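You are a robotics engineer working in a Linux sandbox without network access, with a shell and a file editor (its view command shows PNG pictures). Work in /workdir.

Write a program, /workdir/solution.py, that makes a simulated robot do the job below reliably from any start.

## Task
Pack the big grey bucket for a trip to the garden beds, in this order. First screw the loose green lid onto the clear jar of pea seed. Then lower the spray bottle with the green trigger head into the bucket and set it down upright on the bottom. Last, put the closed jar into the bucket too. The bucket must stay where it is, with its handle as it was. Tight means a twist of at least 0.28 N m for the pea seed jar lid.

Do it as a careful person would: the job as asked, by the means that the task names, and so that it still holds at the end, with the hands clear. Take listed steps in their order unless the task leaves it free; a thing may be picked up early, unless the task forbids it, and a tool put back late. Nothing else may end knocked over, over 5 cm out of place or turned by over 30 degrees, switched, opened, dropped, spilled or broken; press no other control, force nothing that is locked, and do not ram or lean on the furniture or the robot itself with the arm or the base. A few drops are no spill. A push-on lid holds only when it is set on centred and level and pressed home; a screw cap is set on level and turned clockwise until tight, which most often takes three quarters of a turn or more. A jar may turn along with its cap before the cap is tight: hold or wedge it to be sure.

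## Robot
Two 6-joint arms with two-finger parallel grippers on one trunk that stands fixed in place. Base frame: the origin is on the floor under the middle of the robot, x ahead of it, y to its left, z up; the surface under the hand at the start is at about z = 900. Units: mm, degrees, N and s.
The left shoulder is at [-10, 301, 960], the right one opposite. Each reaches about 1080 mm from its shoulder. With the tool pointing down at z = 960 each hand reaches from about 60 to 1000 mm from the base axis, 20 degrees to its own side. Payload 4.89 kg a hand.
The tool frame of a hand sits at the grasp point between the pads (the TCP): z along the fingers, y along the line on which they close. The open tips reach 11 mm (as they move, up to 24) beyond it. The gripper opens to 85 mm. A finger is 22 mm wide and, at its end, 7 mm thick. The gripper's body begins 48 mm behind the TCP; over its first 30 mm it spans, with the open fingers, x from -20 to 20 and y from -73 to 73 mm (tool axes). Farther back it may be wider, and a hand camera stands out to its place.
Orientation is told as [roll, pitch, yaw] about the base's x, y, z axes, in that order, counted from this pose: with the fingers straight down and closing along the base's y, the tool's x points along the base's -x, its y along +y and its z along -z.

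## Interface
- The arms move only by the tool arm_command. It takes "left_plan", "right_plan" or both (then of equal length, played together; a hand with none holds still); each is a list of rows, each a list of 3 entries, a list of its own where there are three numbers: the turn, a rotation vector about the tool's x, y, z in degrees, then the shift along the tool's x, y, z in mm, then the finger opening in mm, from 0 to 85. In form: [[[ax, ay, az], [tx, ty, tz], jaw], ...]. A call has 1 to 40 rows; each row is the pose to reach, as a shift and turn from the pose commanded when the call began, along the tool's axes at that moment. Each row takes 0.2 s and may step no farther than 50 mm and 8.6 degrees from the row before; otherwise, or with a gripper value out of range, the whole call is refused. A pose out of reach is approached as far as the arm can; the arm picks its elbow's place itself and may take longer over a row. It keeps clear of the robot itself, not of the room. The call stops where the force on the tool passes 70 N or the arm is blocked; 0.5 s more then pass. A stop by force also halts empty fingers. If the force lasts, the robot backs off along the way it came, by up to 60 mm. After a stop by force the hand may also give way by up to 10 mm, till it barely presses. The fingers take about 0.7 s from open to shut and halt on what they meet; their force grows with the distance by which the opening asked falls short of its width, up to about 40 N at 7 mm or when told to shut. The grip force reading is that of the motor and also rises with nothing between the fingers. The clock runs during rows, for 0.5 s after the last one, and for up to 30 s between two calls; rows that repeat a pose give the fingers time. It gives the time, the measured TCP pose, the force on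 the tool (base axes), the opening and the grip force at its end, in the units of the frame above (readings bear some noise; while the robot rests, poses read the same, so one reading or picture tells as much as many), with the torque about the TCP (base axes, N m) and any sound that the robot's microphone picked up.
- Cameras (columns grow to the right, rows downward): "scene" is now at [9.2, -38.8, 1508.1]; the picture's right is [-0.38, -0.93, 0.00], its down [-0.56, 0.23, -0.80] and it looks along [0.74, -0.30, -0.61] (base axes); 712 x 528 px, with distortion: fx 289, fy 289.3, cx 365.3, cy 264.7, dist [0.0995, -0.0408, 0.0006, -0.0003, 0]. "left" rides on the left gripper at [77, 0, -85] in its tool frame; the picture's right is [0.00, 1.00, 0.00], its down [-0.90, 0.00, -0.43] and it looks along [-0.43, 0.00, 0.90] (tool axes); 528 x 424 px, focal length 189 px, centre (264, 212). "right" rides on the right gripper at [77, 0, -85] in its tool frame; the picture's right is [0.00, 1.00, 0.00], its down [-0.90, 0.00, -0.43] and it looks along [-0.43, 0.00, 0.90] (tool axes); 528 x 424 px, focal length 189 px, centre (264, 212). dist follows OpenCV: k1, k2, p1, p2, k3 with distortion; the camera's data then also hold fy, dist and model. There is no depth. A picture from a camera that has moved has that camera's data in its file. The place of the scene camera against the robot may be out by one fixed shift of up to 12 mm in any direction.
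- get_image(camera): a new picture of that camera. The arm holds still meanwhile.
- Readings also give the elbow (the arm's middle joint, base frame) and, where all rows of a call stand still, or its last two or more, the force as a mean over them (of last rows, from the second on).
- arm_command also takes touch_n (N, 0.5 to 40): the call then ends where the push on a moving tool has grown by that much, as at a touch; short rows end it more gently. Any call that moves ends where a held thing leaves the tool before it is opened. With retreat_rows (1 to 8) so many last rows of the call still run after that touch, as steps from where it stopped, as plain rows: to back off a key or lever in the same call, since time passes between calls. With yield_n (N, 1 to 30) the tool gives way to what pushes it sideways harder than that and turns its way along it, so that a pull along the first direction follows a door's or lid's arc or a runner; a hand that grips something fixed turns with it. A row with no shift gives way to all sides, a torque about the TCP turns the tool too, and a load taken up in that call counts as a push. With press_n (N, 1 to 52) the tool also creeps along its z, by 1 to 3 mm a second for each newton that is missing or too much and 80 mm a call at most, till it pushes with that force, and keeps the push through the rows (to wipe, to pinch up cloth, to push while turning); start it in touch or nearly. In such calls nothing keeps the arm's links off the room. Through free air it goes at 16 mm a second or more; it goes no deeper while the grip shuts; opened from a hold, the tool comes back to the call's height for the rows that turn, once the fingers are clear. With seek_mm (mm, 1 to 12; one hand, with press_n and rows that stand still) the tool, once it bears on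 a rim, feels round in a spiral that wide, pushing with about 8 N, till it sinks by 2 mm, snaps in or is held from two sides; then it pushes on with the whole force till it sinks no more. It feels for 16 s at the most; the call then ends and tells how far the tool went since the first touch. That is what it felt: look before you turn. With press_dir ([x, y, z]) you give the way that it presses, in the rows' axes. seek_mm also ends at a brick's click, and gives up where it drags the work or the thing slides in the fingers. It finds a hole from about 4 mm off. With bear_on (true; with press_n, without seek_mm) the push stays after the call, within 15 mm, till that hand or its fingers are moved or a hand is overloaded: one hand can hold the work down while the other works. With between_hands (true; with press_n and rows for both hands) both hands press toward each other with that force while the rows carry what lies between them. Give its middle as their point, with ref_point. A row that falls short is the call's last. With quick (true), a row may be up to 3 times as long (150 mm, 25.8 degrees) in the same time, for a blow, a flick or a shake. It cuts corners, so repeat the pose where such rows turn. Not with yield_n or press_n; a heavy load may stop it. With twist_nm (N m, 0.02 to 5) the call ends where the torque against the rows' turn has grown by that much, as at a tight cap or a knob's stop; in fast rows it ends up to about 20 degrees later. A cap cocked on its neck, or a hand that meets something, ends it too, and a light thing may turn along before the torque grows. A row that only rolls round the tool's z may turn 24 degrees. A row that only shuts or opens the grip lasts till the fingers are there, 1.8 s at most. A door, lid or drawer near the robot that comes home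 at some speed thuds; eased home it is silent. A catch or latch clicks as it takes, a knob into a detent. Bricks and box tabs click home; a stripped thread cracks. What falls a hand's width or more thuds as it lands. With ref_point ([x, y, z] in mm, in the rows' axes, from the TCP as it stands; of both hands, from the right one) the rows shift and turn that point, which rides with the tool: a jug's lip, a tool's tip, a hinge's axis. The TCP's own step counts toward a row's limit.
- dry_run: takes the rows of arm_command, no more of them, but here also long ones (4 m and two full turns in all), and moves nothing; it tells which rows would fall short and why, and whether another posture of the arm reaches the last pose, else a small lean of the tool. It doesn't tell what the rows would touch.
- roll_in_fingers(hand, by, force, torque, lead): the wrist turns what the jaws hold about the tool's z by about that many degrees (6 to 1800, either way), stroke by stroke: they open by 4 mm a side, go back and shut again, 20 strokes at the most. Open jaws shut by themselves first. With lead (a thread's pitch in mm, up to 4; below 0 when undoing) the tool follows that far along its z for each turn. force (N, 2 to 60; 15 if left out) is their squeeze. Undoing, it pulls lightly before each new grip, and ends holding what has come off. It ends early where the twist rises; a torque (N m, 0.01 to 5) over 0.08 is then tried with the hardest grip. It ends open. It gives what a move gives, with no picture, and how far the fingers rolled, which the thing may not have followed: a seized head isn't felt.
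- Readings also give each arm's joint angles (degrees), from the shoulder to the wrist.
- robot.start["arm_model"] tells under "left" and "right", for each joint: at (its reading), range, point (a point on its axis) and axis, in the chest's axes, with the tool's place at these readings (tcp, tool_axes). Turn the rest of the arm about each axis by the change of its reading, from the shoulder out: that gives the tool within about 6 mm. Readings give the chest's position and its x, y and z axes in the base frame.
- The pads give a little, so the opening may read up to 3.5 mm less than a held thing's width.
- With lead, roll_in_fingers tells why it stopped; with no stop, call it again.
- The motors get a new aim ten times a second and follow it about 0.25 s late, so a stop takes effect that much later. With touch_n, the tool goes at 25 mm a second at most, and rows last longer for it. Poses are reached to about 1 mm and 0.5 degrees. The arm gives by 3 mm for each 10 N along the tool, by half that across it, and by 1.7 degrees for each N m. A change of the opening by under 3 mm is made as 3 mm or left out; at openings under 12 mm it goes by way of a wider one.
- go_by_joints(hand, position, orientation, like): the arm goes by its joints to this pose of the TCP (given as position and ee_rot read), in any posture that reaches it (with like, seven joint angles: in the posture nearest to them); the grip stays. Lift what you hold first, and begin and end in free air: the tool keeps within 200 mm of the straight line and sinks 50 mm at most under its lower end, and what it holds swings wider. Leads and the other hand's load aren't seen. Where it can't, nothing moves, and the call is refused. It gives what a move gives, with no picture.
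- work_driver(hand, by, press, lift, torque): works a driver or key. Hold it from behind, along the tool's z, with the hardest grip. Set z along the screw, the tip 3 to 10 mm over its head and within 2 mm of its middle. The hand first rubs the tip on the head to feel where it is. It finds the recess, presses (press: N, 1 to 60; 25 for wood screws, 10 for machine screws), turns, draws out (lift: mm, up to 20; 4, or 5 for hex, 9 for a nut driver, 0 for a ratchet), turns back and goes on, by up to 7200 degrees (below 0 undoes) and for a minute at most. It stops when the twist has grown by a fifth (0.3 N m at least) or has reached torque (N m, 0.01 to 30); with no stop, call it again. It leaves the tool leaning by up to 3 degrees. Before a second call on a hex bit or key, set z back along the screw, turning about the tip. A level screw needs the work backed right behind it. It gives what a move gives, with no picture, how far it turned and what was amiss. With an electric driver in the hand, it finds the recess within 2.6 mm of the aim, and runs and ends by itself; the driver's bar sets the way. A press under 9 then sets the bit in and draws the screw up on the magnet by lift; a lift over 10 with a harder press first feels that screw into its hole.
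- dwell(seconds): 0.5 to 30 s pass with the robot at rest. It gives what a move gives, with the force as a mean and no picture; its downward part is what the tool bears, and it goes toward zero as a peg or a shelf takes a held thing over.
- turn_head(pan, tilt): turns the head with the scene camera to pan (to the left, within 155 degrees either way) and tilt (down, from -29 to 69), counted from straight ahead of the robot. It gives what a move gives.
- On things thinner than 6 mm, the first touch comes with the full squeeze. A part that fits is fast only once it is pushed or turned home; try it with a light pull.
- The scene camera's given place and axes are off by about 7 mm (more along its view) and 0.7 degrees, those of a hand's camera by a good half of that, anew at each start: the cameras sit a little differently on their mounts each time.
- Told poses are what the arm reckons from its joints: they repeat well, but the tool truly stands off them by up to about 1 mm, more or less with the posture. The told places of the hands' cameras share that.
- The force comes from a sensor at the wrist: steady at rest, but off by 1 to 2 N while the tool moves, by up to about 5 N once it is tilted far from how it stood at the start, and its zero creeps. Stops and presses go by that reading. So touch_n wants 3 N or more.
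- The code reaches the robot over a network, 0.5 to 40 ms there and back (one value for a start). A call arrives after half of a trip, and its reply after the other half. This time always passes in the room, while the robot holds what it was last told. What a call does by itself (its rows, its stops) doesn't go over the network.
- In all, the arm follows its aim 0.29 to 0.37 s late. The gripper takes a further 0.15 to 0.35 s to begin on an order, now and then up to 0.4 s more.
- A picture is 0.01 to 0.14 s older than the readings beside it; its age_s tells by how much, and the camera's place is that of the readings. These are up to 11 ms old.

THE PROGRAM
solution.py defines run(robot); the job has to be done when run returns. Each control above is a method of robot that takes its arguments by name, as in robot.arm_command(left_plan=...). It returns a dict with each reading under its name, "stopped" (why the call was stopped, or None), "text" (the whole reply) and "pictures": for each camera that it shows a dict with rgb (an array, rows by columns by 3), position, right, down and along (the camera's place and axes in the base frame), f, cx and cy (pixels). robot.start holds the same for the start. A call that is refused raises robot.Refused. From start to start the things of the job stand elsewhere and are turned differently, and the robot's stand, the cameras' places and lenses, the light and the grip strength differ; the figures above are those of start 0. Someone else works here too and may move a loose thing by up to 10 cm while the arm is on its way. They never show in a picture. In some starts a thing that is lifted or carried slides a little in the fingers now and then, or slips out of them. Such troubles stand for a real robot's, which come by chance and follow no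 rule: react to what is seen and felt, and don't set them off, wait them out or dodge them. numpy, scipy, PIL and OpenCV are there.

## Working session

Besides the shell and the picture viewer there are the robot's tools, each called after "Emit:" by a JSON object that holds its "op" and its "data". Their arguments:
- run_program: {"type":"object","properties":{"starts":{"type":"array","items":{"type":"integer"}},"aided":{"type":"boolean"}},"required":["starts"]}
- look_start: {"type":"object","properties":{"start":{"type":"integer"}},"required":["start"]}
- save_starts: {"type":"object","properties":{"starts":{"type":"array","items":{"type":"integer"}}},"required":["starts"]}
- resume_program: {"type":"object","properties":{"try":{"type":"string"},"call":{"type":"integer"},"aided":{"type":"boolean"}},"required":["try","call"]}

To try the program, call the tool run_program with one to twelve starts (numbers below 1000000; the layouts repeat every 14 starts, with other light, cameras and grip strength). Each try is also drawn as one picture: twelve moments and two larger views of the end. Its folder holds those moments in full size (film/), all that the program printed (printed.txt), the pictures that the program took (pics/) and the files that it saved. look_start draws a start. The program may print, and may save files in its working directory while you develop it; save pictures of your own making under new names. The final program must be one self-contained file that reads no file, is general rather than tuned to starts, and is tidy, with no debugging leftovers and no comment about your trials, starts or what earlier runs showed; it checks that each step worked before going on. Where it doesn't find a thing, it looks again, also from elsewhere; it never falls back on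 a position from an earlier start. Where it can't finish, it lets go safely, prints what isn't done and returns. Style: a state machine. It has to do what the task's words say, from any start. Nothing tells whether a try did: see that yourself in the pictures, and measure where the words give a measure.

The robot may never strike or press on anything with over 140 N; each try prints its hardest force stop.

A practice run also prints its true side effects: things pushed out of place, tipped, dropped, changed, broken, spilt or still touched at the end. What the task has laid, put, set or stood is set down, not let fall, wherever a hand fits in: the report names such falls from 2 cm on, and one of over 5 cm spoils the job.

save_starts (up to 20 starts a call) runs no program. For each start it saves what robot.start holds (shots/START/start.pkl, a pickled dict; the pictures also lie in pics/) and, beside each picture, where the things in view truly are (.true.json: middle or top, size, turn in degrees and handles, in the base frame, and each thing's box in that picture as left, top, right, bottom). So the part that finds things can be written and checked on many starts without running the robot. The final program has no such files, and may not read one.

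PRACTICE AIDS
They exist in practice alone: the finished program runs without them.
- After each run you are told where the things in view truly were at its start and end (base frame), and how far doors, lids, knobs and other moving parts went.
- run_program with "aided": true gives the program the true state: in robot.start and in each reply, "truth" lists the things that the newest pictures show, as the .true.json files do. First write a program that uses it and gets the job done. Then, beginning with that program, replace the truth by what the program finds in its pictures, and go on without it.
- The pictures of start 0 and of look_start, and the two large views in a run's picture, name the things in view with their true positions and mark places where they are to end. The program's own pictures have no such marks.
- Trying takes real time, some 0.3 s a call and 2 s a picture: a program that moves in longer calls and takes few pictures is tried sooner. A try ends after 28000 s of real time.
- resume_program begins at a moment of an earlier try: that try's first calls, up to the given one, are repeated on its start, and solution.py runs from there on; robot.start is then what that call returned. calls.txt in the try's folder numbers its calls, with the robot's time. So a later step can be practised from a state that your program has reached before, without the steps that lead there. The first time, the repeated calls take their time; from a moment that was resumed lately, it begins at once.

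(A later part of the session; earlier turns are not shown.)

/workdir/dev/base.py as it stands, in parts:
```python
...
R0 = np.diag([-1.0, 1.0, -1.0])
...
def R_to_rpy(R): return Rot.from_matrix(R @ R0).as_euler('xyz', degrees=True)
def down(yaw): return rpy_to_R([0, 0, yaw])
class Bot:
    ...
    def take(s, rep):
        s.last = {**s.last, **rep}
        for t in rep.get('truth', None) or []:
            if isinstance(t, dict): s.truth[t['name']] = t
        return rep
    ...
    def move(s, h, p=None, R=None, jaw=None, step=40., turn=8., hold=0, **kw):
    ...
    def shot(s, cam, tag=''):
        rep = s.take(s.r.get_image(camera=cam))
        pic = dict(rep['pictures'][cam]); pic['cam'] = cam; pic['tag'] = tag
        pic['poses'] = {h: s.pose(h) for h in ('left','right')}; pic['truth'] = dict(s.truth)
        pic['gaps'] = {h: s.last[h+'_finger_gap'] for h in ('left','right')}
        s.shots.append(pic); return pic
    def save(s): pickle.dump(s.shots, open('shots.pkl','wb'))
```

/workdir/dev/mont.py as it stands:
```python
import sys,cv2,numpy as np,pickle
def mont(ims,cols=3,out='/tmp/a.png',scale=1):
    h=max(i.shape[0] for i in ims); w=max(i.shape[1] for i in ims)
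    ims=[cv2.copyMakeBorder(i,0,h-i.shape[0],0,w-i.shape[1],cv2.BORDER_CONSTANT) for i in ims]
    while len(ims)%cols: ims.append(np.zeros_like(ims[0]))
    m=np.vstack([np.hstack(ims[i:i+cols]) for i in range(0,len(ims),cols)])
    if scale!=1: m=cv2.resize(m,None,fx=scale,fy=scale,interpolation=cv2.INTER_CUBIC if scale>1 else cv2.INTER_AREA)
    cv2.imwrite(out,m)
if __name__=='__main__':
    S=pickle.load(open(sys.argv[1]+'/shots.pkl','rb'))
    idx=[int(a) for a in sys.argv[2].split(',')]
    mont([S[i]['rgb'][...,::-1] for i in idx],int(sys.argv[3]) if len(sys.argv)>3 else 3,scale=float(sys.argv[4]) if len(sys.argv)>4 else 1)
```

View /tmp/a.png

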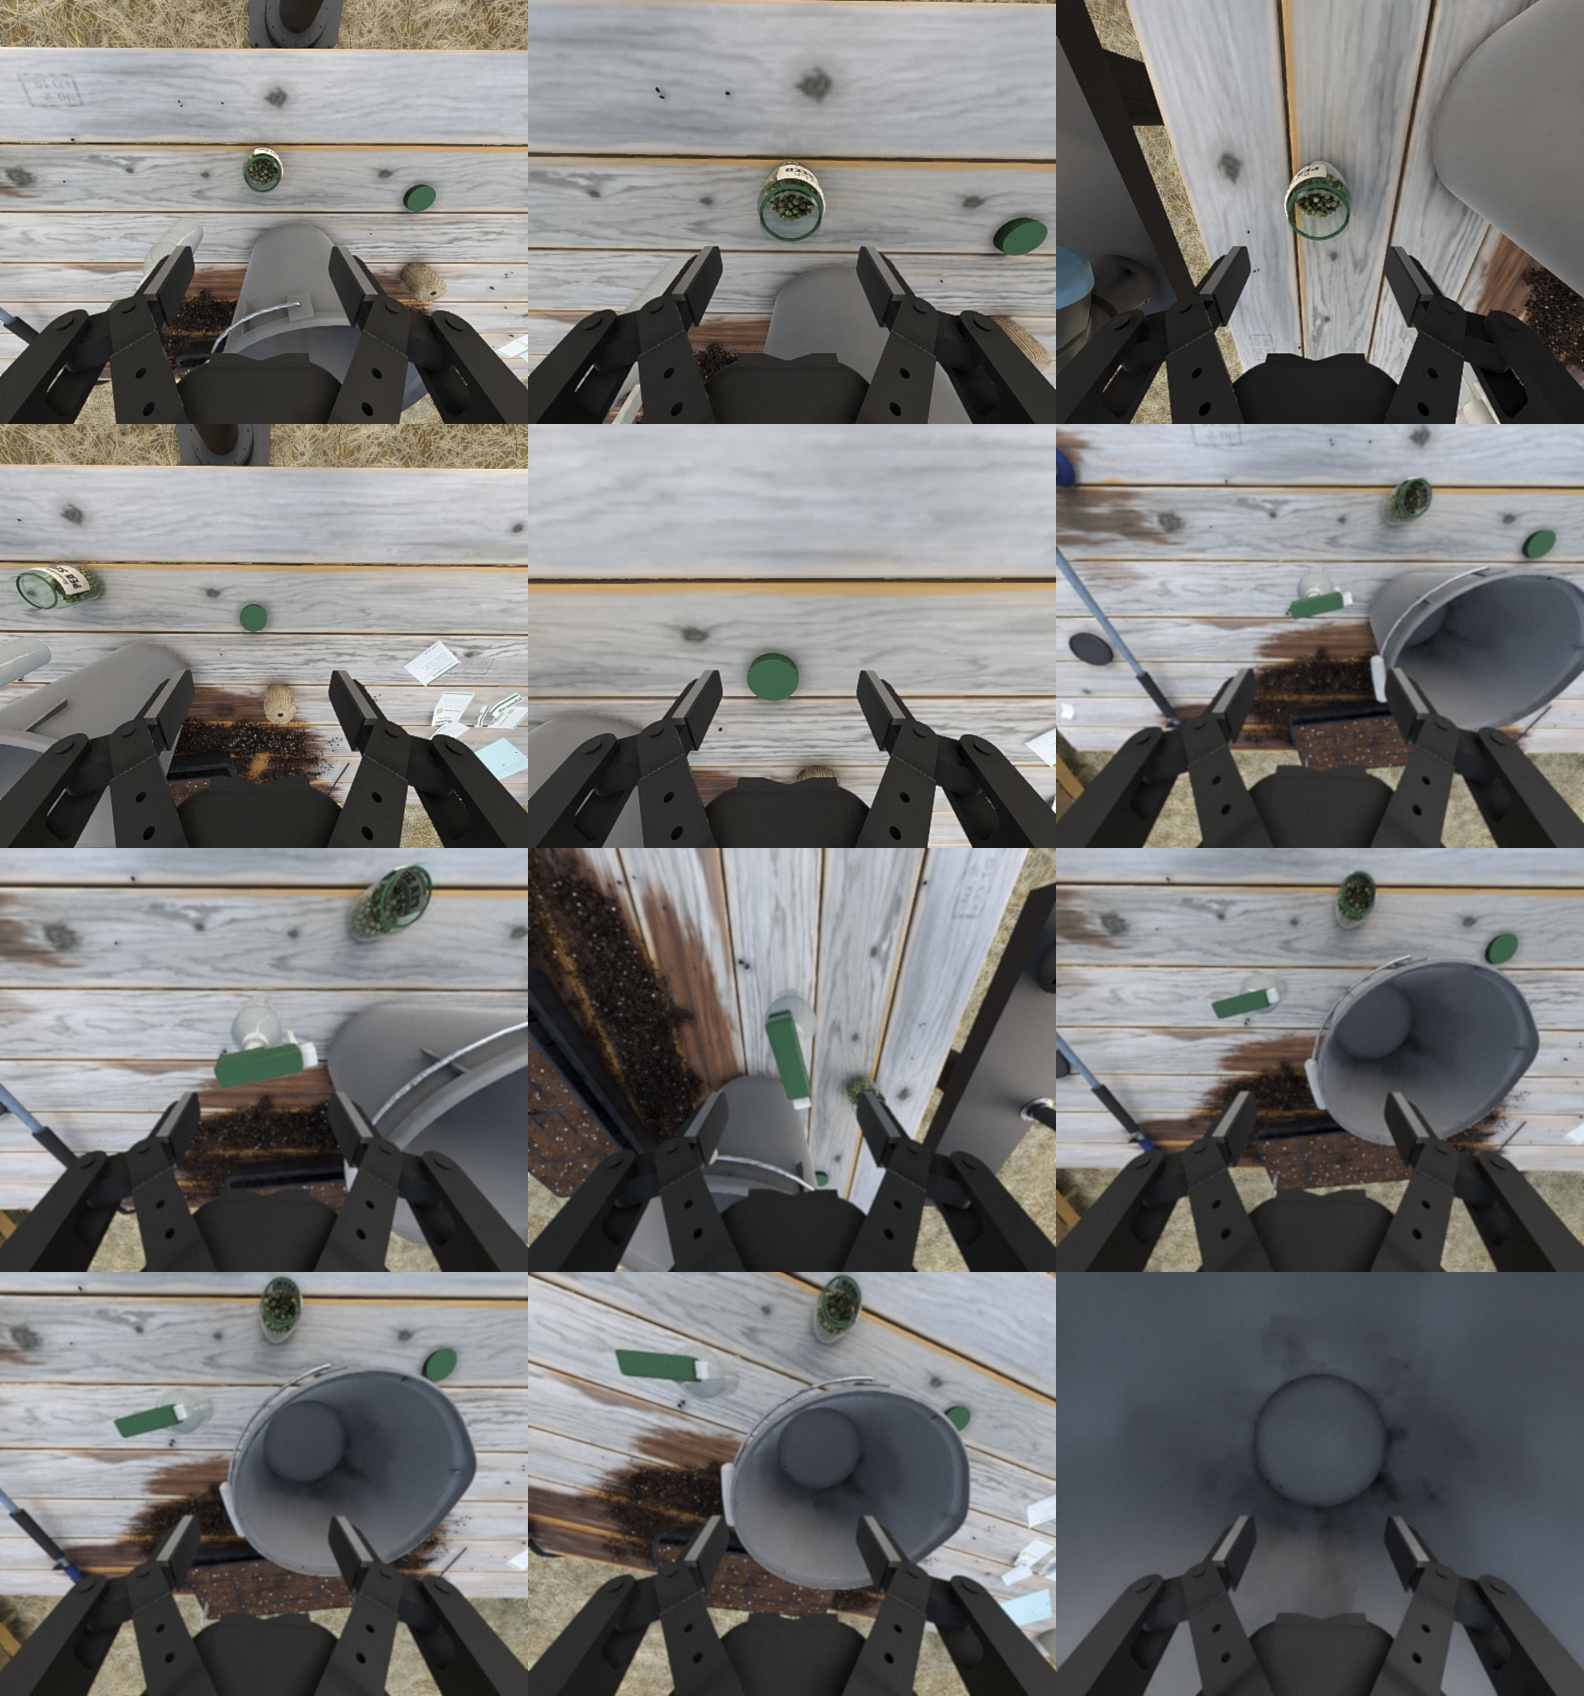

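```bash
cd /workdir; python3 -c "
import pickle,sys
sys.path.insert(0,'dev')
from base import *
S=pickle.load(open('runs/002_start3/shots.pkl','rb'))
for i,p in enumerate(S):
    c=p['cam']
    print(i,c,p['position'],[ (h,p['poses'][h][0],R_to_rpy(p['poses'][h][1]).round(1)) for h in ('left','right') if c in (h,)], p['age_s'])
"; cat runs/002_start3/calls.txt | tail -18; python3 dev/mont.py runs/002_start3 0,4,13 2
```

```text
0 scene [  14.2   -8.9 1503.5] [] 0.047
1 left [ 455.  -153.8 1285.7] [('left', array([ 530.8, -153.8, 1200.2]), array([ 0.1, -0.1, -0.1]))] 0.034
2 left [ 454.6 -154.3 1145.9] [('left', array([ 529.6, -154. , 1059.8]), array([-0.3,  0.3,  0.4]))] 0.027
3 left [ 531.6  -77.8 1146. ] [('left', array([ 530.1, -154.2, 1060. ]), array([  0. ,   0.3, -90.4]))] 0.046
4 scene [  14.2   -8.8 1503.5] [] 0.039
5 left [ 464.5  200.6 1286.8] [('left', array([ 539.8,  200.4, 1201. ]), array([-0.1,  0.2,  0.2]))] 0.027
6 left [ 464.3  200.5 1085.2] [('left', array([539.9, 200. , 999.7]), array([ 0.1,  0. , -0.3]))] 0.021
7 right [ 606.6 -318.4 1384.8] [('right', array([ 682.6, -318.7, 1300.3]), array([-0.1,  0.1,  0. ]))] 0.042
8 right [ 607.5 -318.8 1264.6] [('right', array([ 683.9, -319.1, 1180.1]), array([0., 0., 0.]))] 0.035
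9 right [ 683.2 -395.5 1264.5] [('right', array([ 683. , -318.6, 1179.9]), array([ 0.1, -0.1, 89.9]))] 0.031
10 right [ 641.3 -215.  1382.5] [('right', array([ 718.3, -215.1, 1298.3]), array([-0.1, -0.3,  0.1]))] 0.027
11 right [ 652.8 -178.8 1360.3] [('right', array([ 729.8, -178.9, 1276.1]), array([ 0. , -0.4,  0.2]))] 0.052
12 right [ 662.9 -183.9 1347.4] [('right', array([ 736.5, -158.9, 1263.9]), array([ 0.1, -0.8, 18.6]))] 0.034
13 scene [  14.2   -8.8 1503.5] [] 0.026
14 right [ 691.9  -78.7 1184.1] [('right', array([ 768. ,  -78.7, 1099.5]), array([0. , 0.1, 0.2]))] 0.035
17 23.7 s arm_command
18 25.9 s arm_command
19 25.9 s get_image
20 27.4 s arm_command
21 27.4 s get_image
22 30.5 s arm_command
23 30.5 s get_image
24 33.5 s arm_command
25 35.0 s arm_command
26 35.0 s get_image
27 36.1 s arm_command
28 36.1 s get_image
29 37.4 s arm_command
30 37.4 s get_image
31 37.4 s get_image
32 39.2 s arm_command
33 39.2 s get_image
34 40.6 s arm_command
```

View /tmp/a.png

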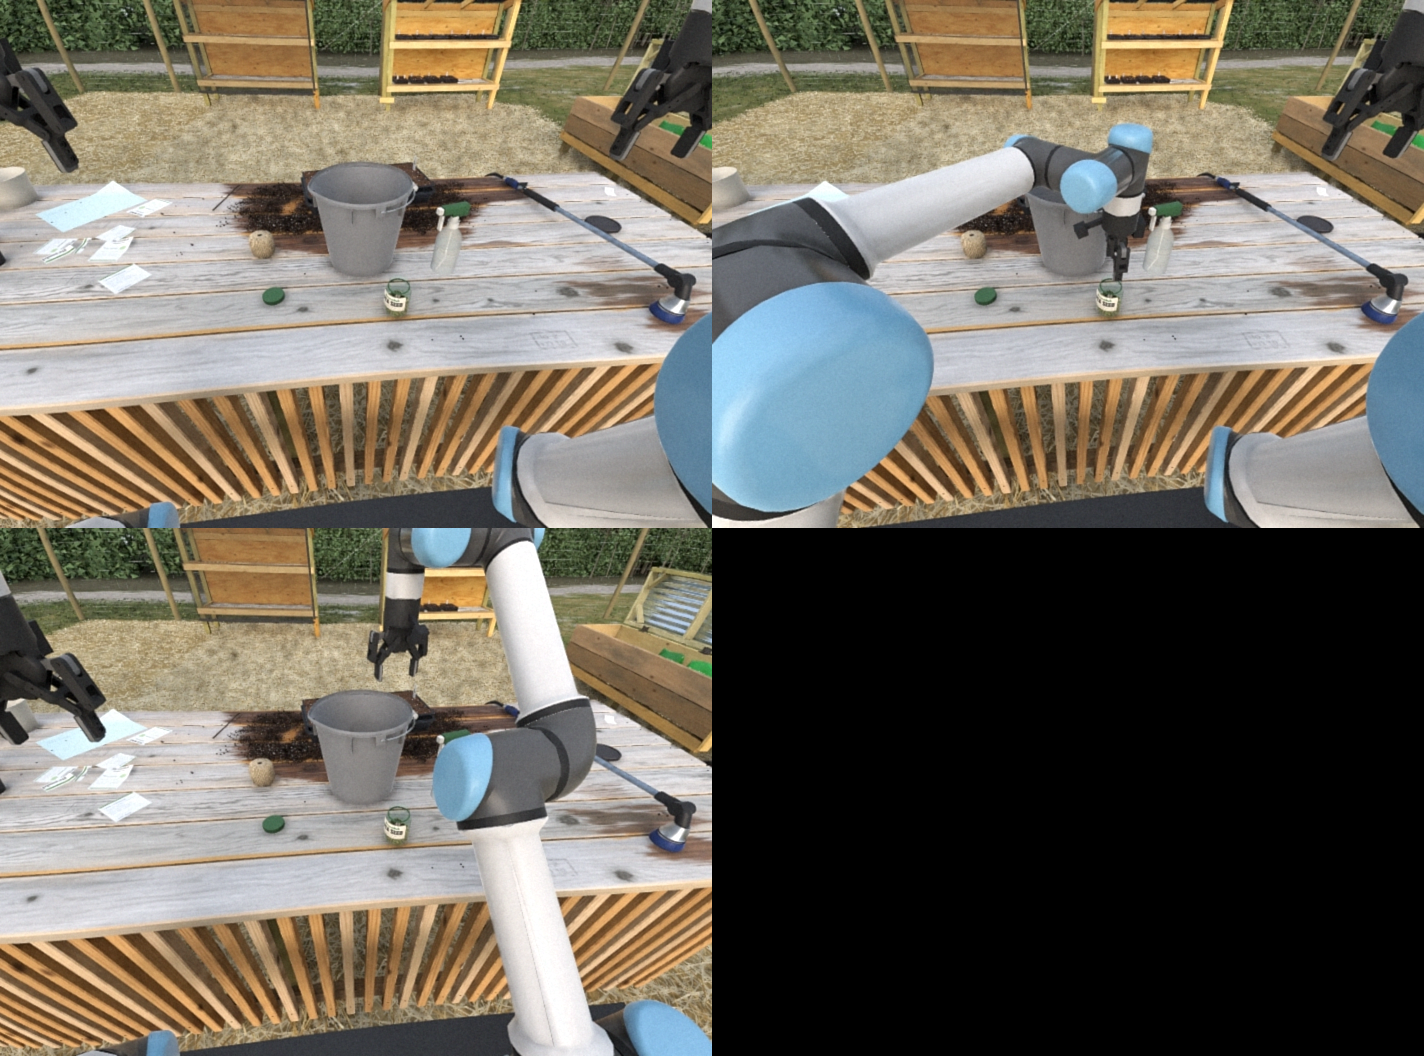

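```bash
cd /workdir; cat > dev/kin.py <<'EOF'
UP = np.array([0., 0., 1.])
def unit(v): return v/np.linalg.norm(v)
def rot(axis, deg): return Rot.from_rotvec(np.asarray(axis, float)*math.radians(deg)).as_matrix()
def wrap(a): return (a+180.) % 360. - 180.
def tool(heading, lean, roll=0.):
    "fingers lean from straight down toward heading; roll 0: camera below/behind"
    return rot(UP, heading) @ rot([0,1,0], -lean) @ R0 @ rot(UP, roll)
class Kin:
    def __init__(k, start, hand):
        m = start['arm_model'][hand]
        P = np.array(m['point']) + start['chest position']; A = np.array(m['axis'])
        k.s = A[0][2]; k.base = P[0]; k.range = np.array(m['range'])
        side = unit(A[1]); flat = lambda v: np.linalg.norm(v - side*(v@side))
        k.a2, k.a3 = flat(P[3]-P[1]), flat(P[4]-P[3])
        k.d4 = abs((P[5]-P[0])@side); k.d5 = flat(P[6]-P[5]-A[6]*((P[6]-P[5])@A[6]))
        k.d6 = abs((np.array(m['tcp'])+start['chest position']-P[5])@A[6])
    def ik(k, p, R, flip=False):
        z = R[:,2]; w = p - k.d6*z; d = w - k.base; rho = math.hypot(d[0], d[1])
        if rho < k.d4+20: return None
        psi = math.atan2(d[1], d[0]) - math.asin(k.s*k.d4/rho)
        er = np.array([math.cos(psi), math.sin(psi), 0]); et = np.array([-er[1], er[0], 0])
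        u = np.cross(z, et)
        if np.linalg.norm(u) < 1e-6: return None
        u = unit(u)*(-1 if flip else 1)
        w1 = w - k.d5*u; r, h = (w1-k.base)@er, w1[2]-k.base[2]
        c = (r*r+h*h-k.a2**2-k.a3**2)/(2*k.a2*k.a3)
        if abs(c) > 1: return None
        q4 = math.acos(c); q2 = math.atan2(r, h) - math.atan2(k.a3*math.sin(q4), k.a2+k.a3*c)
        g = math.atan2(u@er, u[2]); v = np.cross(et, u)
        q6 = math.degrees(math.atan2(z@v, z@(k.s*et)*SIGN6))
        q7 = k.s*math.degrees(math.atan2(R[:,1]@u, -R[:,0]@u))
        q5 = (90+math.degrees(q2+q4-g)+66) % 360 - 66
        q = np.array([k.s*math.degrees(psi), math.degrees(q2), 0, math.degrees(q4), q5, q6, q7])
        elbow = k.base + k.a2*(math.sin(q2)*er+math.cos(q2)*UP)
        return dict(q=q, elbow=elbow, w1=w1, w2=w, et=et*k.s, u=u)
SIGN6 = 1
EOF
cat > /tmp/t.py <<'EOF'
exec(open('dev/base.py').read()); exec(open('dev/kin.py').read())
st=pickle.load(open('shots/0/start.pkl','rb'))
for h in ('left','right'):
    k=Kin(st,h); print(k.s,k.base,k.a2,k.a3,k.d4,k.d5,k.d6)
    m=st['arm_model'][h]
    def fk(q):
        p=np.array(m['tcp']); R=np.array(m['tool_axes']).T
        for i in range(6,-1,-1):
            if i==2: continue
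            Q=rot(unit(np.array(m['axis'][i])),q[i]-m['at'][i]); c=np.array(m['point'][i]); p=Q@(p-c)+c; R=Q@R
        return p+st['chest position'],R
    for q in ([10,20,0,70,40,60,50],[-20,10,0,120,55,-70,-120],[30,10,0,100,120,130,150]):
        p,R=fk(q); print(q,k.ik(p,R,q[5]<0)['q'].round(1))
EOF
python3 /tmp/t.py
```

```text
-1.0 [ 60.2 420.  960. ] 424.98321802728594 392.028951588778 134.00051466245523 99.92353071950762 242.09493000000015
[10, 20, 0, 70, 40, 60, 50] [10. 20.  0. 70. 40. 60. 50.]
[-20, 10, 0, 120, 55, -70, -120] [ -20.   10.    0.  120.   55.  -70. -120.]
[30, 10, 0, 100, 120, 130, 150] [ 30.  10.   0. 100. 120. 130. 150.]
1.0 [  60.2 -420.   960. ] 424.964161095941 392.01274910381943 134.0081934514359 99.94039922867755 242.0079400000001
[10, 20, 0, 70, 40, 60, 50] [10. 20.  0. 70. 40. 60. 50.]
[-20, 10, 0, 120, 55, -70, -120] [ -20.   10.    0.  120.   55.  -70. -120.]
[30, 10, 0, 100, 120, 130, 150] [ 30.  10.   0. 100. 120. 130. 150.]
```

```bash
cd /workdir; cat > /tmp/t.py <<'EOF'
exec(open('dev/base.py').read()); exec(open('dev/kin.py').read())
np.set_printoptions(suppress=True,linewidth=200)
st=pickle.load(open('shots/0/start.pkl','rb'))
k=Kin(st,'right')
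for jar in ([388,-61],[637,13],[530,-154],[557,127]):
  for hd in (0,20,40,60,80):
    r=k.ik(np.array(jar+[942.]),tool(hd,85,180),True)
    print(jar,hd,r and (r['q'].round(0),r['w1'].round(0),r['w2'].round(0),r['elbow'].round(0)))
EOF
python3 /tmp/t.py
```

```text
[388, -61] 0 (array([  55.,   16.,    0.,  126.,   43., -145.,    7.]), array([ 156.,  -49., 1062.]), array([147., -61., 963.]), array([ 126., -325., 1369.]))
[388, -61] 20 (array([  43.,    6.,    0.,  139.,   49., -113.,    2.]), array([ 168., -137., 1063.]), array([ 161., -143.,  963.]), array([  93., -389., 1383.]))
[388, -61] 40 (array([ 22.,  -1.,   0., 146.,  50., -72.,  -2.]), array([ 212., -212., 1063.]), array([ 203., -216.,  963.]), array([  57., -421., 1385.]))
[388, -61] 60 (array([  4.,   2.,   0., 144.,  47., -35.,  -7.]), array([ 283., -269., 1062.]), array([ 267., -270.,  963.]), array([  71., -419., 1385.]))
[388, -61] 80 (array([ -3.,  16.,   0., 130.,  22.,  -9., -34.]), array([ 402., -301., 1046.]), array([ 346., -298.,  963.]), array([ 174., -425., 1369.]))
[637, 13] 0 (array([  38.,   34.,    0.,   95.,   33., -128.,    4.]), array([ 405.,   20., 1062.]), array([396.,  13., 963.]), array([ 249., -272., 1311.]))
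[637, 13] 20 (array([ 29.,  28.,   0., 105.,  39., -99.,   1.]), array([ 418.,  -65., 1063.]), array([410., -69., 963.]), array([ 237., -321., 1334.]))
[637, 13] 40 (array([ 19.,  27.,   0., 108.,  39., -69.,  -2.]), array([ 461., -139., 1063.]), array([ 452., -142.,  963.]), array([ 242., -357., 1339.]))
[637, 13] 60 (array([ 11.,  30.,   0., 102.,  35., -41.,  -6.]), array([ 529., -193., 1062.]), array([ 516., -196.,  963.]), array([ 271., -379., 1327.]))
[637, 13] 80 (array([  6.,  39.,   0.,  87.,  19., -17., -16.]), array([ 624., -221., 1059.]), array([ 595., -224.,  963.]), array([ 326., -390., 1291.]))
[530, -154] 0 (array([  27.,   13.,    0.,  130.,   47., -117.,    3.]), array([ 298., -150., 1063.]), array([ 289., -154.,  963.]), array([ 146., -377., 1374.]))
[530, -154] 20 (array([ 11.,   7.,   0., 137.,  49., -81.,  -1.]), array([ 312., -235., 1063.]), array([ 303., -236.,  963.]), array([ 114., -410., 1381.]))
[530, -154] 40 (array([ -5.,   8.,   0., 136.,  47., -46.,  -5.]), array([ 357., -310., 1062.]), array([ 345., -309.,  963.]), array([ 119., -425., 1381.]))
[530, -154] 60 (array([-13.,  16.,   0., 126.,  36., -18., -16.]), array([ 437., -369., 1059.]), array([ 409., -363.,  963.]), array([ 173., -446., 1369.]))
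[530, -154] 80 (array([ -14.,   47.,    0.,  107.,  293.,   -7., -131.]), array([ 561., -410.,  897.]), array([ 488., -391.,  963.]), array([ 361., -497., 1250.]))
[557, 127] 0 (array([  52.,   41.,    0.,   83.,   26., -142.,    6.]), array([ 325.,  138., 1062.]), array([316., 127., 963.]), array([ 231., -201., 1281.]))
[557, 127] 20 (array([  45.,   33.,    0.,   97.,   35., -115.,    2.]), array([ 337.,   51., 1063.]), array([330.,  45., 963.]), array([ 223., -255., 1316.]))
[557, 127] 40 (array([ 36.,  29.,   0., 104.,  38., -86.,  -0.]), array([ 379.,  -23., 1063.]), array([372., -28., 963.]), array([ 227., -299., 1332.]))
[557, 127] 60 (array([ 27.,  30.,   0., 103.,  37., -57.,  -3.]), array([ 446.,  -77., 1062.]), array([436., -82., 963.]), array([ 249., -326., 1329.]))
[557, 127] 80 (array([ 20.,  35.,   0.,  94.,  29., -31.,  -9.]), array([ 531., -105., 1062.]), array([ 515., -110.,  963.]), array([ 290., -336., 1307.]))
```

```bash
cd /workdir; cat > dev/geo.py <<'EOF'
def project(pic, P):
    d = np.atleast_2d(P) - pic['position']
    x, y, z = d@pic['right'], d@pic['down'], d@pic['along']
    x, y = x/z, y/z
    if 'dist' in pic:
        k1, k2, p1, p2, k3 = pic['dist']; r2 = x*x+y*y; g = 1+k1*r2+k2*r2**2+k3*r2**3
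        x, y = x*g+2*p1*x*y+p2*(r2+2*x*x), y*g+p1*(r2+2*y*y)+2*p2*x*y
    return np.c_[pic['cx']+pic['f']*x, pic['cy']+pic.get('fy', pic['f'])*y]
def rays(pic, uv):
    uv = np.atleast_2d(np.asarray(uv, float))
    K = np.array([[pic['f'], 0, pic['cx']], [0, pic.get('fy', pic['f']), pic['cy']], [0, 0, 1]])
    xy = cv2.undistortPoints(uv[:, None], K, np.asarray(pic.get('dist', np.zeros(5)), float))[:, 0]
    return xy[:, :1]*pic['right']+xy[:, 1:]*pic['down']+pic['along']
def on_plane(pic, uv, z):
    r = rays(pic, uv); return pic['position']+r*((z-pic['position'][2])/r[:, 2:])
def circle(c, r, z, n=72):
    a = np.linspace(0, 2*np.pi, n, endpoint=False); return np.c_[c[0]+r*np.cos(a), c[1]+r*np.sin(a), np.full(n, float(z))]
def draw(im, pic, P, k=1, col=(255,0,255), off=(0,0), closed=True):
    uv = ((project(pic, P)-off+0.5)*k-0.5)
    cv2.polylines(im, [np.round(uv*16).astype(np.int32)], closed, col, 1, cv2.LINE_AA, 4)
EOF
cat > /tmp/t.py <<'EOF'
for f in ('base','kin','geo'): exec(open(f'dev/{f}.py').read())
from dev.mont import mont
np.set_printoptions(suppress=True,linewidth=200,precision=1)
S=pickle.load(open('runs/002_start3/shots.pkl','rb'))
print(S[-1]['truth'].keys()); print(S[-1]['truth'].get('pea seed jar lid'))
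ims=[]
for i in (0,10,11,14):
    p=S[i]; k=2; im=cv2.resize(p['rgb'][...,::-1],None,fx=k,fy=k,interpolation=cv2.INTER_CUBIC)
    c=[768,-79]
    draw(im,p,circle(c,130,1165),k); draw(im,p,circle(c,98,905),k,(0,255,255))
    if i==0: im=cv2.resize(im[260:620,520:920],None,fx=2.3,fy=2.3)
    ims.append(im)
mont(ims,2,scale=.75)
EOF
PYTHONPATH=. python3 /tmp/t.py
```

```text
Traceback (most recent call last):
  File "/tmp/t.py", line 1, in <module>
    for f in ('base','kin','geo'): exec(open(f'dev/{f}.py').read())
                                   ~~~~^^^^^^^^^^^^^^^^^^^^^^^^^^^^
  File "<string>", line 2, in <module>
ModuleNotFoundError: No module named 'cv2'
```

View /tmp/a.png

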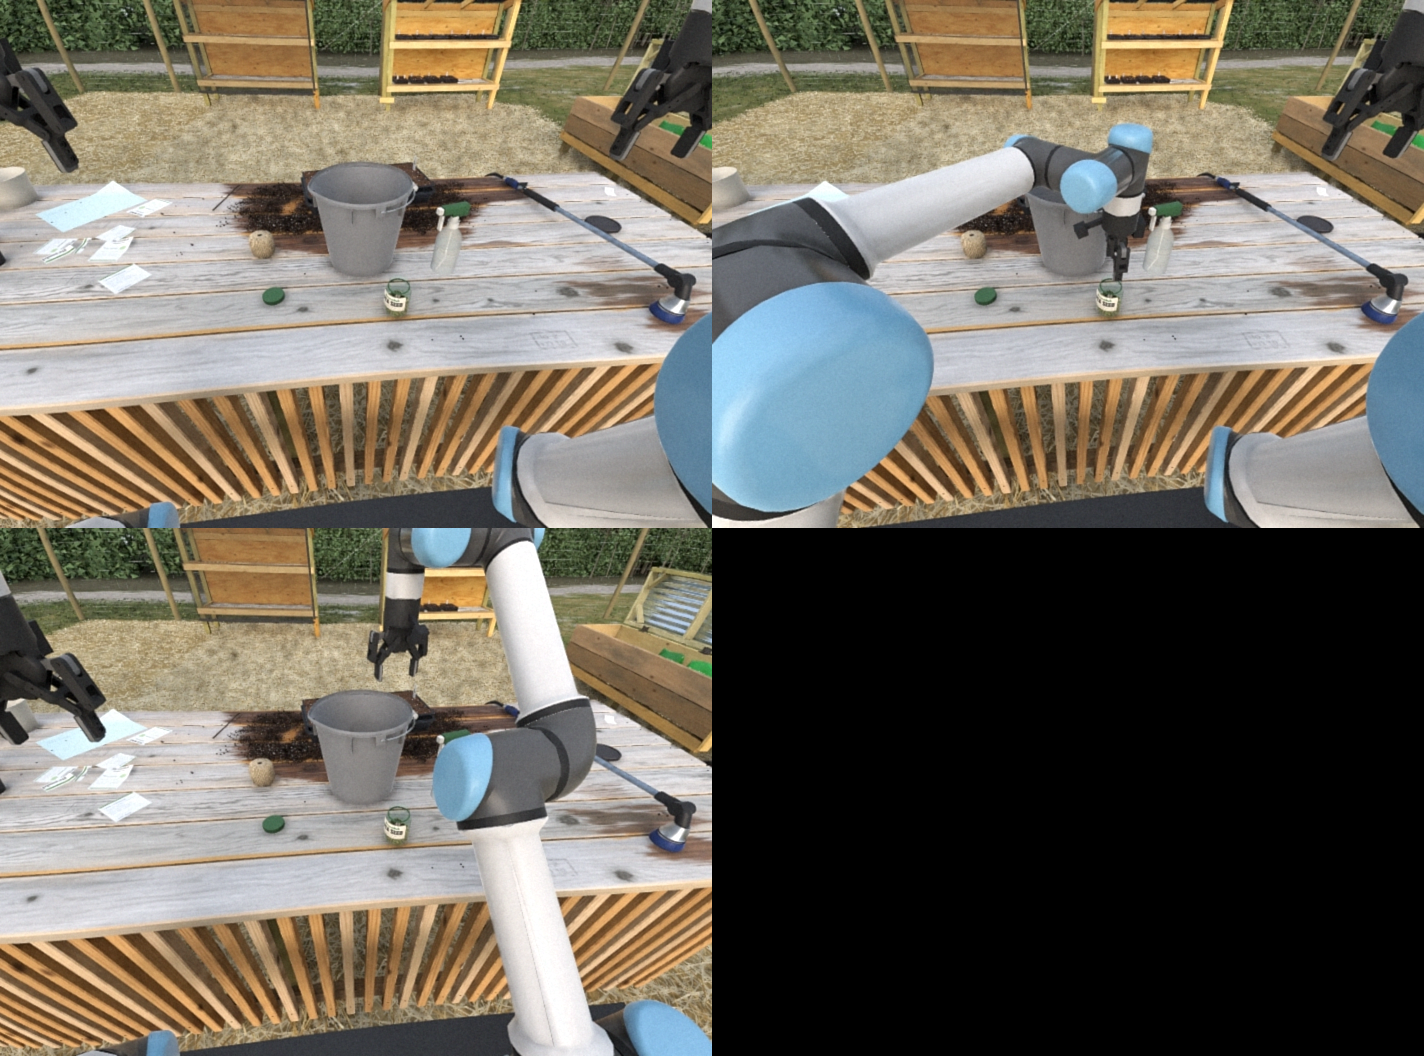

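```bash
cd /workdir; cat > dev/pre.py <<'EOF'
import sys; sys.path.insert(0,'/workdir/dev')
for _f in ('base','kin','geo'): exec(open(f'/workdir/dev/{_f}.py').read())
from mont import mont
np.set_printoptions(suppress=True,linewidth=200,precision=1)
EOF
sed -i '1,3d' /tmp/t.py; sed -i '1i exec(open("dev/pre.py").read())' /tmp/t.py; python3 /tmp/t.py
```

```text
dict_keys(['pea seed jar', 'plant mister', 'bucket', 'plant mister trigger', 'bucket handle', 'pea seed jar lid', 'ball of twine'])
{'name': 'pea seed jar lid', 'centre': [600.0, 180.0, 907.0], 'size': [58.0, 57.0, 15.0], 'yaw': -90.0, 'tilt': 0, 'foot_top_z': [900.0, 915.0]}
```

View /tmp/a.png

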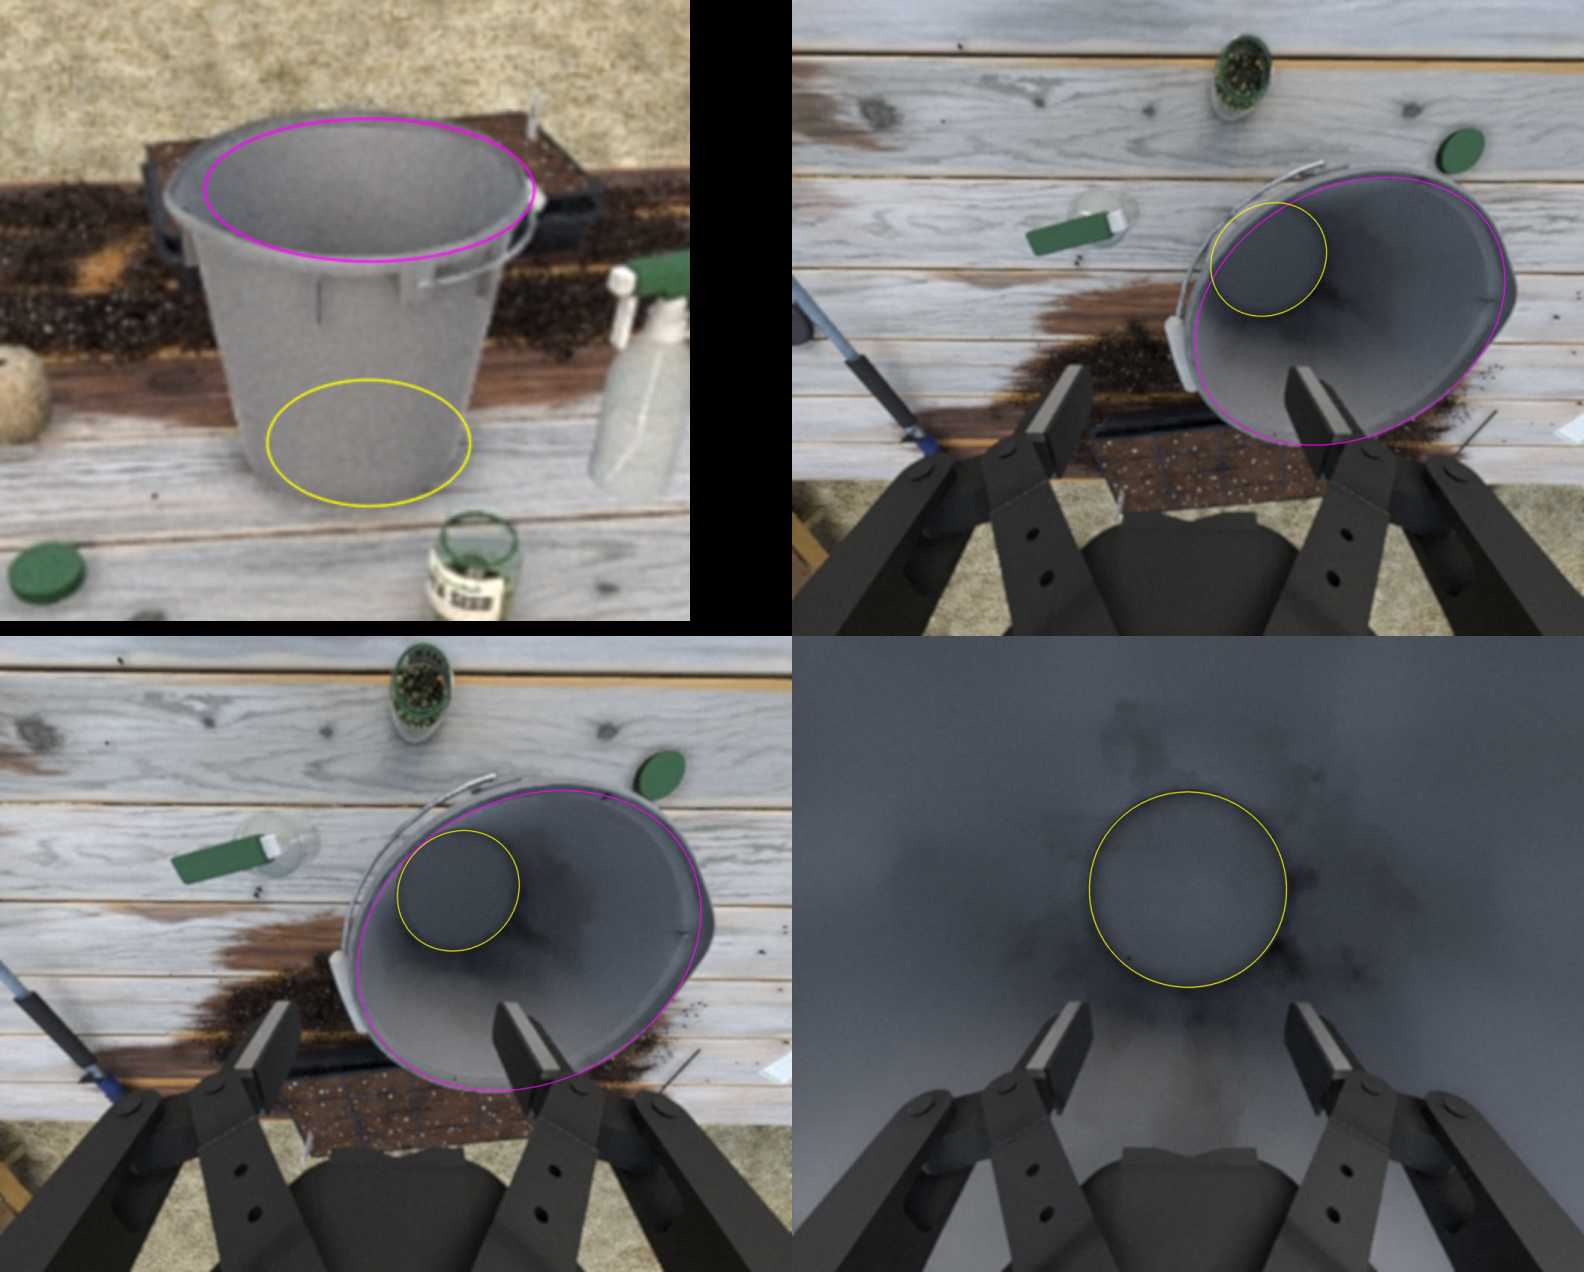

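```bash
cd /workdir; cat >> dev/base.py <<'EOF'
def brief(tag, rep, h):
    known = ('time_s','left_position','left_ee','left_wrist','left_finger','left_joint a','left_elbow','right_position','right_ee','right_wrist','right_finger','right_joint a','right_elbow','chest','head pan','left joints allow','right joints allow')
    extra = [l for l in rep['text'].split('\n') if not l.startswith(known)]
    print(tag, '| t', rep.get('time_s'), *[rep.get(h+'_'+k) for k in ('position','ee_rot','wrist_force','wrist_torque','finger_gap','finger_force')], '| stop:', rep['stopped'], extra)
EOF
cat > dev/e2.py <<'EOF'
def run(robot):
    b = Bot(robot); T = b.truth; K = {h: Kin(robot.start, h) for h in ('left','right')}
    jar = np.array(T['pea seed jar']['centre'])
    b.move('left', [400, 350, 1300], down(0))
    b.move('left', [560, 200, 1100], down(0)); b.shot('left')
    lid = np.array(T['pea seed jar lid']['centre'])
    b.move('left', [lid[0], lid[1], 960], down(0), jaw=76); b.shot('left')
    brief('down', b.move('left', [lid[0], lid[1], 923], down(0), touch_n=8), 'left')
    brief('close', b.move('left', jaw=0), 'left')
    brief('lift', b.move('left', [lid[0], lid[1], 1050], down(0)), 'left'); b.shot('left')
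    b.move('right', [350, -420, 1356], down(0))
    hd = 20; Rh = tool(hd, 85, 180); ph = np.array([jar[0], jar[1], 942.]); pre = ph - Rh[:,2]*110
    high = pre + [0, 0, 250]
    q = K['right'].ik(high, Rh, True)['q']; print(q)
    try:
        rep = b.take(robot.go_by_joints(hand='right', position=list(map(float, high)), orientation=list(map(float, R_to_rpy(Rh))), like=list(map(float, q))))
        print(rep['text'])
    except robot.Refused as e:
        print('refused', e); b.save(); return
    b.shot('scene')
    brief('pre', b.move('right', pre, Rh), 'right'); b.shot('right'); b.shot('scene')
    brief('in', b.move('right', ph, Rh, touch_n=6), 'right'); b.shot('right')
    brief('close', b.move('right', jaw=0), 'right'); b.shot('right'); b.shot('scene')
    print(T['pea seed jar'])
    jar = np.array(T['pea seed jar']['centre'])
    brief('over', b.move('left', [jar[0], jar[1], 1050], down(hd+180-40)), 'left'); b.shot('left'); b.shot('right'); b.shot('scene')
    print(b.last['left_joint angles'])
    b.save()
EOF
cat dev/base.py dev/kin.py dev/e2.py > solution.py
```

```text
(no output)
```

Emit:
{"op": "run_program", "data": {"starts": [3], "aided": true}}

```text
start 3: the program ran to its end; ended at 31 s after 24 calls; force stops 0; side effects: pea jar/cap is still touched; picture: runs/003_start3/film.png
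truly, at the start (base frame, mm): pea seed jar middle [530.0, -154.0, 951.0], turned -130.0 degrees; plant mister middle [683.0, -319.0, 1012.0], turned -76.0 degrees; bucket middle [768.0, -79.0, 1032.0], turned 14.0 degrees; plant mister trigger middle [676.0, -289.0, 1078.0], turned to -0.0 degrees (shut 0.0, open 20.0)
truly, at the end (base frame, mm): pea seed jar middle [550.0, -149.0, 951.0], turned -120.0 degrees; plant mister middle [683.0, -319.0, 1012.0], turned -76.0 degrees; bucket middle [768.0, -79.0, 1032.0], turned 14.0 degrees; pea seed jar lid middle [558.0, -108.0, 1034.0], turned 50.0 degrees; plant mister trigger middle [676.0, -289.0, 1078.0], turned to -0.0 degrees (shut 0.0, open 20.0); bucket handle middle [801.0, -208.0, 1138.0], turned to 93.0 degrees (shut 93.0, open -93.0); ball of twine middle [811.0, 241.0, 935.0], turned -90.0 degrees
truly, parts that move: plant mister trigger turns from 0 (shut) to 20 (open) degrees: -0 at the start, -0 to -0 on the way, -0 at the end; bucket handle turns from 93 (shut) to -93 (open) degrees: 93 at the start, 93 to 93 on the way, 93 at the end
down | t 8.0 [600.5, 180.4, 923.6] [0.1, 0.0, -0.1] [0.0, -0.3, 0.7] [0.06, 0.01, 0.03] 76.3 0.0 | stop: None []
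close | t 10.0 [600.6, 180.4, 923.6] [0.1, 0.0, -0.1] [0.2, 0.1, 0.9] [0.0, 0.04, 0.02] 57.6 37.5 | stop: None ['left_mean force: [0.23, -0.03, 0.87]', 'right_mean force: [-0.45, -0.27, 0.06]']
lift | t 11.5 [599.8, 180.1, 1049.2] [0.1, 0.0, 0.0] [-0.5, 0.1, 0.1] [0.0, -0.07, -0.01] 57.6 37.9 | stop: None []
[  4.68712097 -32.92378371   0.         122.12185055  -5.98499189
 -74.74681078  -1.36705684]
time_s: 17.6
left_position: [599.7, 179.9, 1049.3]
left_ee_rot: [0.1, 0.0, -0.1]
left_wrist_force: [-0.6, 0.1, 0.0]
left_wrist_torque: [-0.02, -0.07, 0.0]
left_finger_gap: 57.6
left_finger_force: 38.0
left_joint angles: [10.9, 12.6, 0.0, 89.8, 102.3, 90.1, 10.9]
left_elbow: [149.1, 396.0, 1375.2]
right_position: [427.0, -190.9, 1201.6]
right_ee_rot: [-0.9, 85.2, -160.7]
right_wrist_force: [-2.8, -1.7, 0.6]
right_wrist_torque: [-0.04, 0.08, 0.01]
right_finger_gap: 85.2
right_finger_force: 0.1
right_joint angles: [4.5, -33.0, 0.0, 122.3, -5.7, -74.3, -1.3]
right_elbow: [-171.1, -431.0, 1316.0]
chest position: [0.0, 0.1, 960.0]
chest axes: [[1.0, 0.0, 0.0], [0.0, 1.0, 0.0], [0.0, 0.0, 1.0]]
head pan, tilt: [-14.8, 40.0]
pre | t 19.8 [426.7, -192.4, 951.8] [0.6, 84.9, -159.5] [-2.9, -2.2, 0.7] [-0.05, 0.05, 0.06] 85.2 0.0 | stop: None []
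in | t 23.7 [494.0, -167.4, 944.9] [0.1, 84.7, -160.0] [-1.8, -1.4, 1.4] [-0.01, 0.12, 0.01] 85.2 0.0 | stop: stopped in row 3 (right hand): the force on the tool changed by as much as was asked; the commanded pose now lies on the row's line, as far along as the tool got ["stopped in row 3 (right hand): the force on the tool changed by as much as was asked; the commanded pose now lies on the row's line, as far along as the tool got"]
close | t 26.2 [493.7, -167.5, 945.2] [2.2, 84.8, -157.9] [-2.7, -1.8, 0.2] [-0.03, 0.02, 0.02] 0.0 29.6 | stop: None ['left_mean force: [-0.35, 0.18, 0.6]', 'right_mean force: [-2.48, -1.9, 0.67]']
{'name': 'pea seed jar', 'centre': [550.0, -149.0, 951.0], 'size': [68.0, 68.0, 103.0], 'yaw': -120.0, 'tilt': 0, 'foot_top_z': [900.0, 1003.0]}
over | t 31.0 [557.9, -107.0, 1050.2] [0.4, 0.1, 139.5] [-0.2, -0.1, -0.1] [0.01, 0.0, 0.0] 57.6 37.9 | stop: None ['left hand out of reach, approached as far as the arm can: row 19 (row 19: joint 6 at its end (1 is at the shoulder); short by 11.0 mm and 5.0 degrees)']
[35.8, 31.3, 0.0, 63.3, 94.6, 89.6, 175.3]
```

```bash
cd /workdir; python3 dev/mont.py runs/003_start3 2,3,4,5,6,7,9,10,11 3 0.75
```

```text
(no output)
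```

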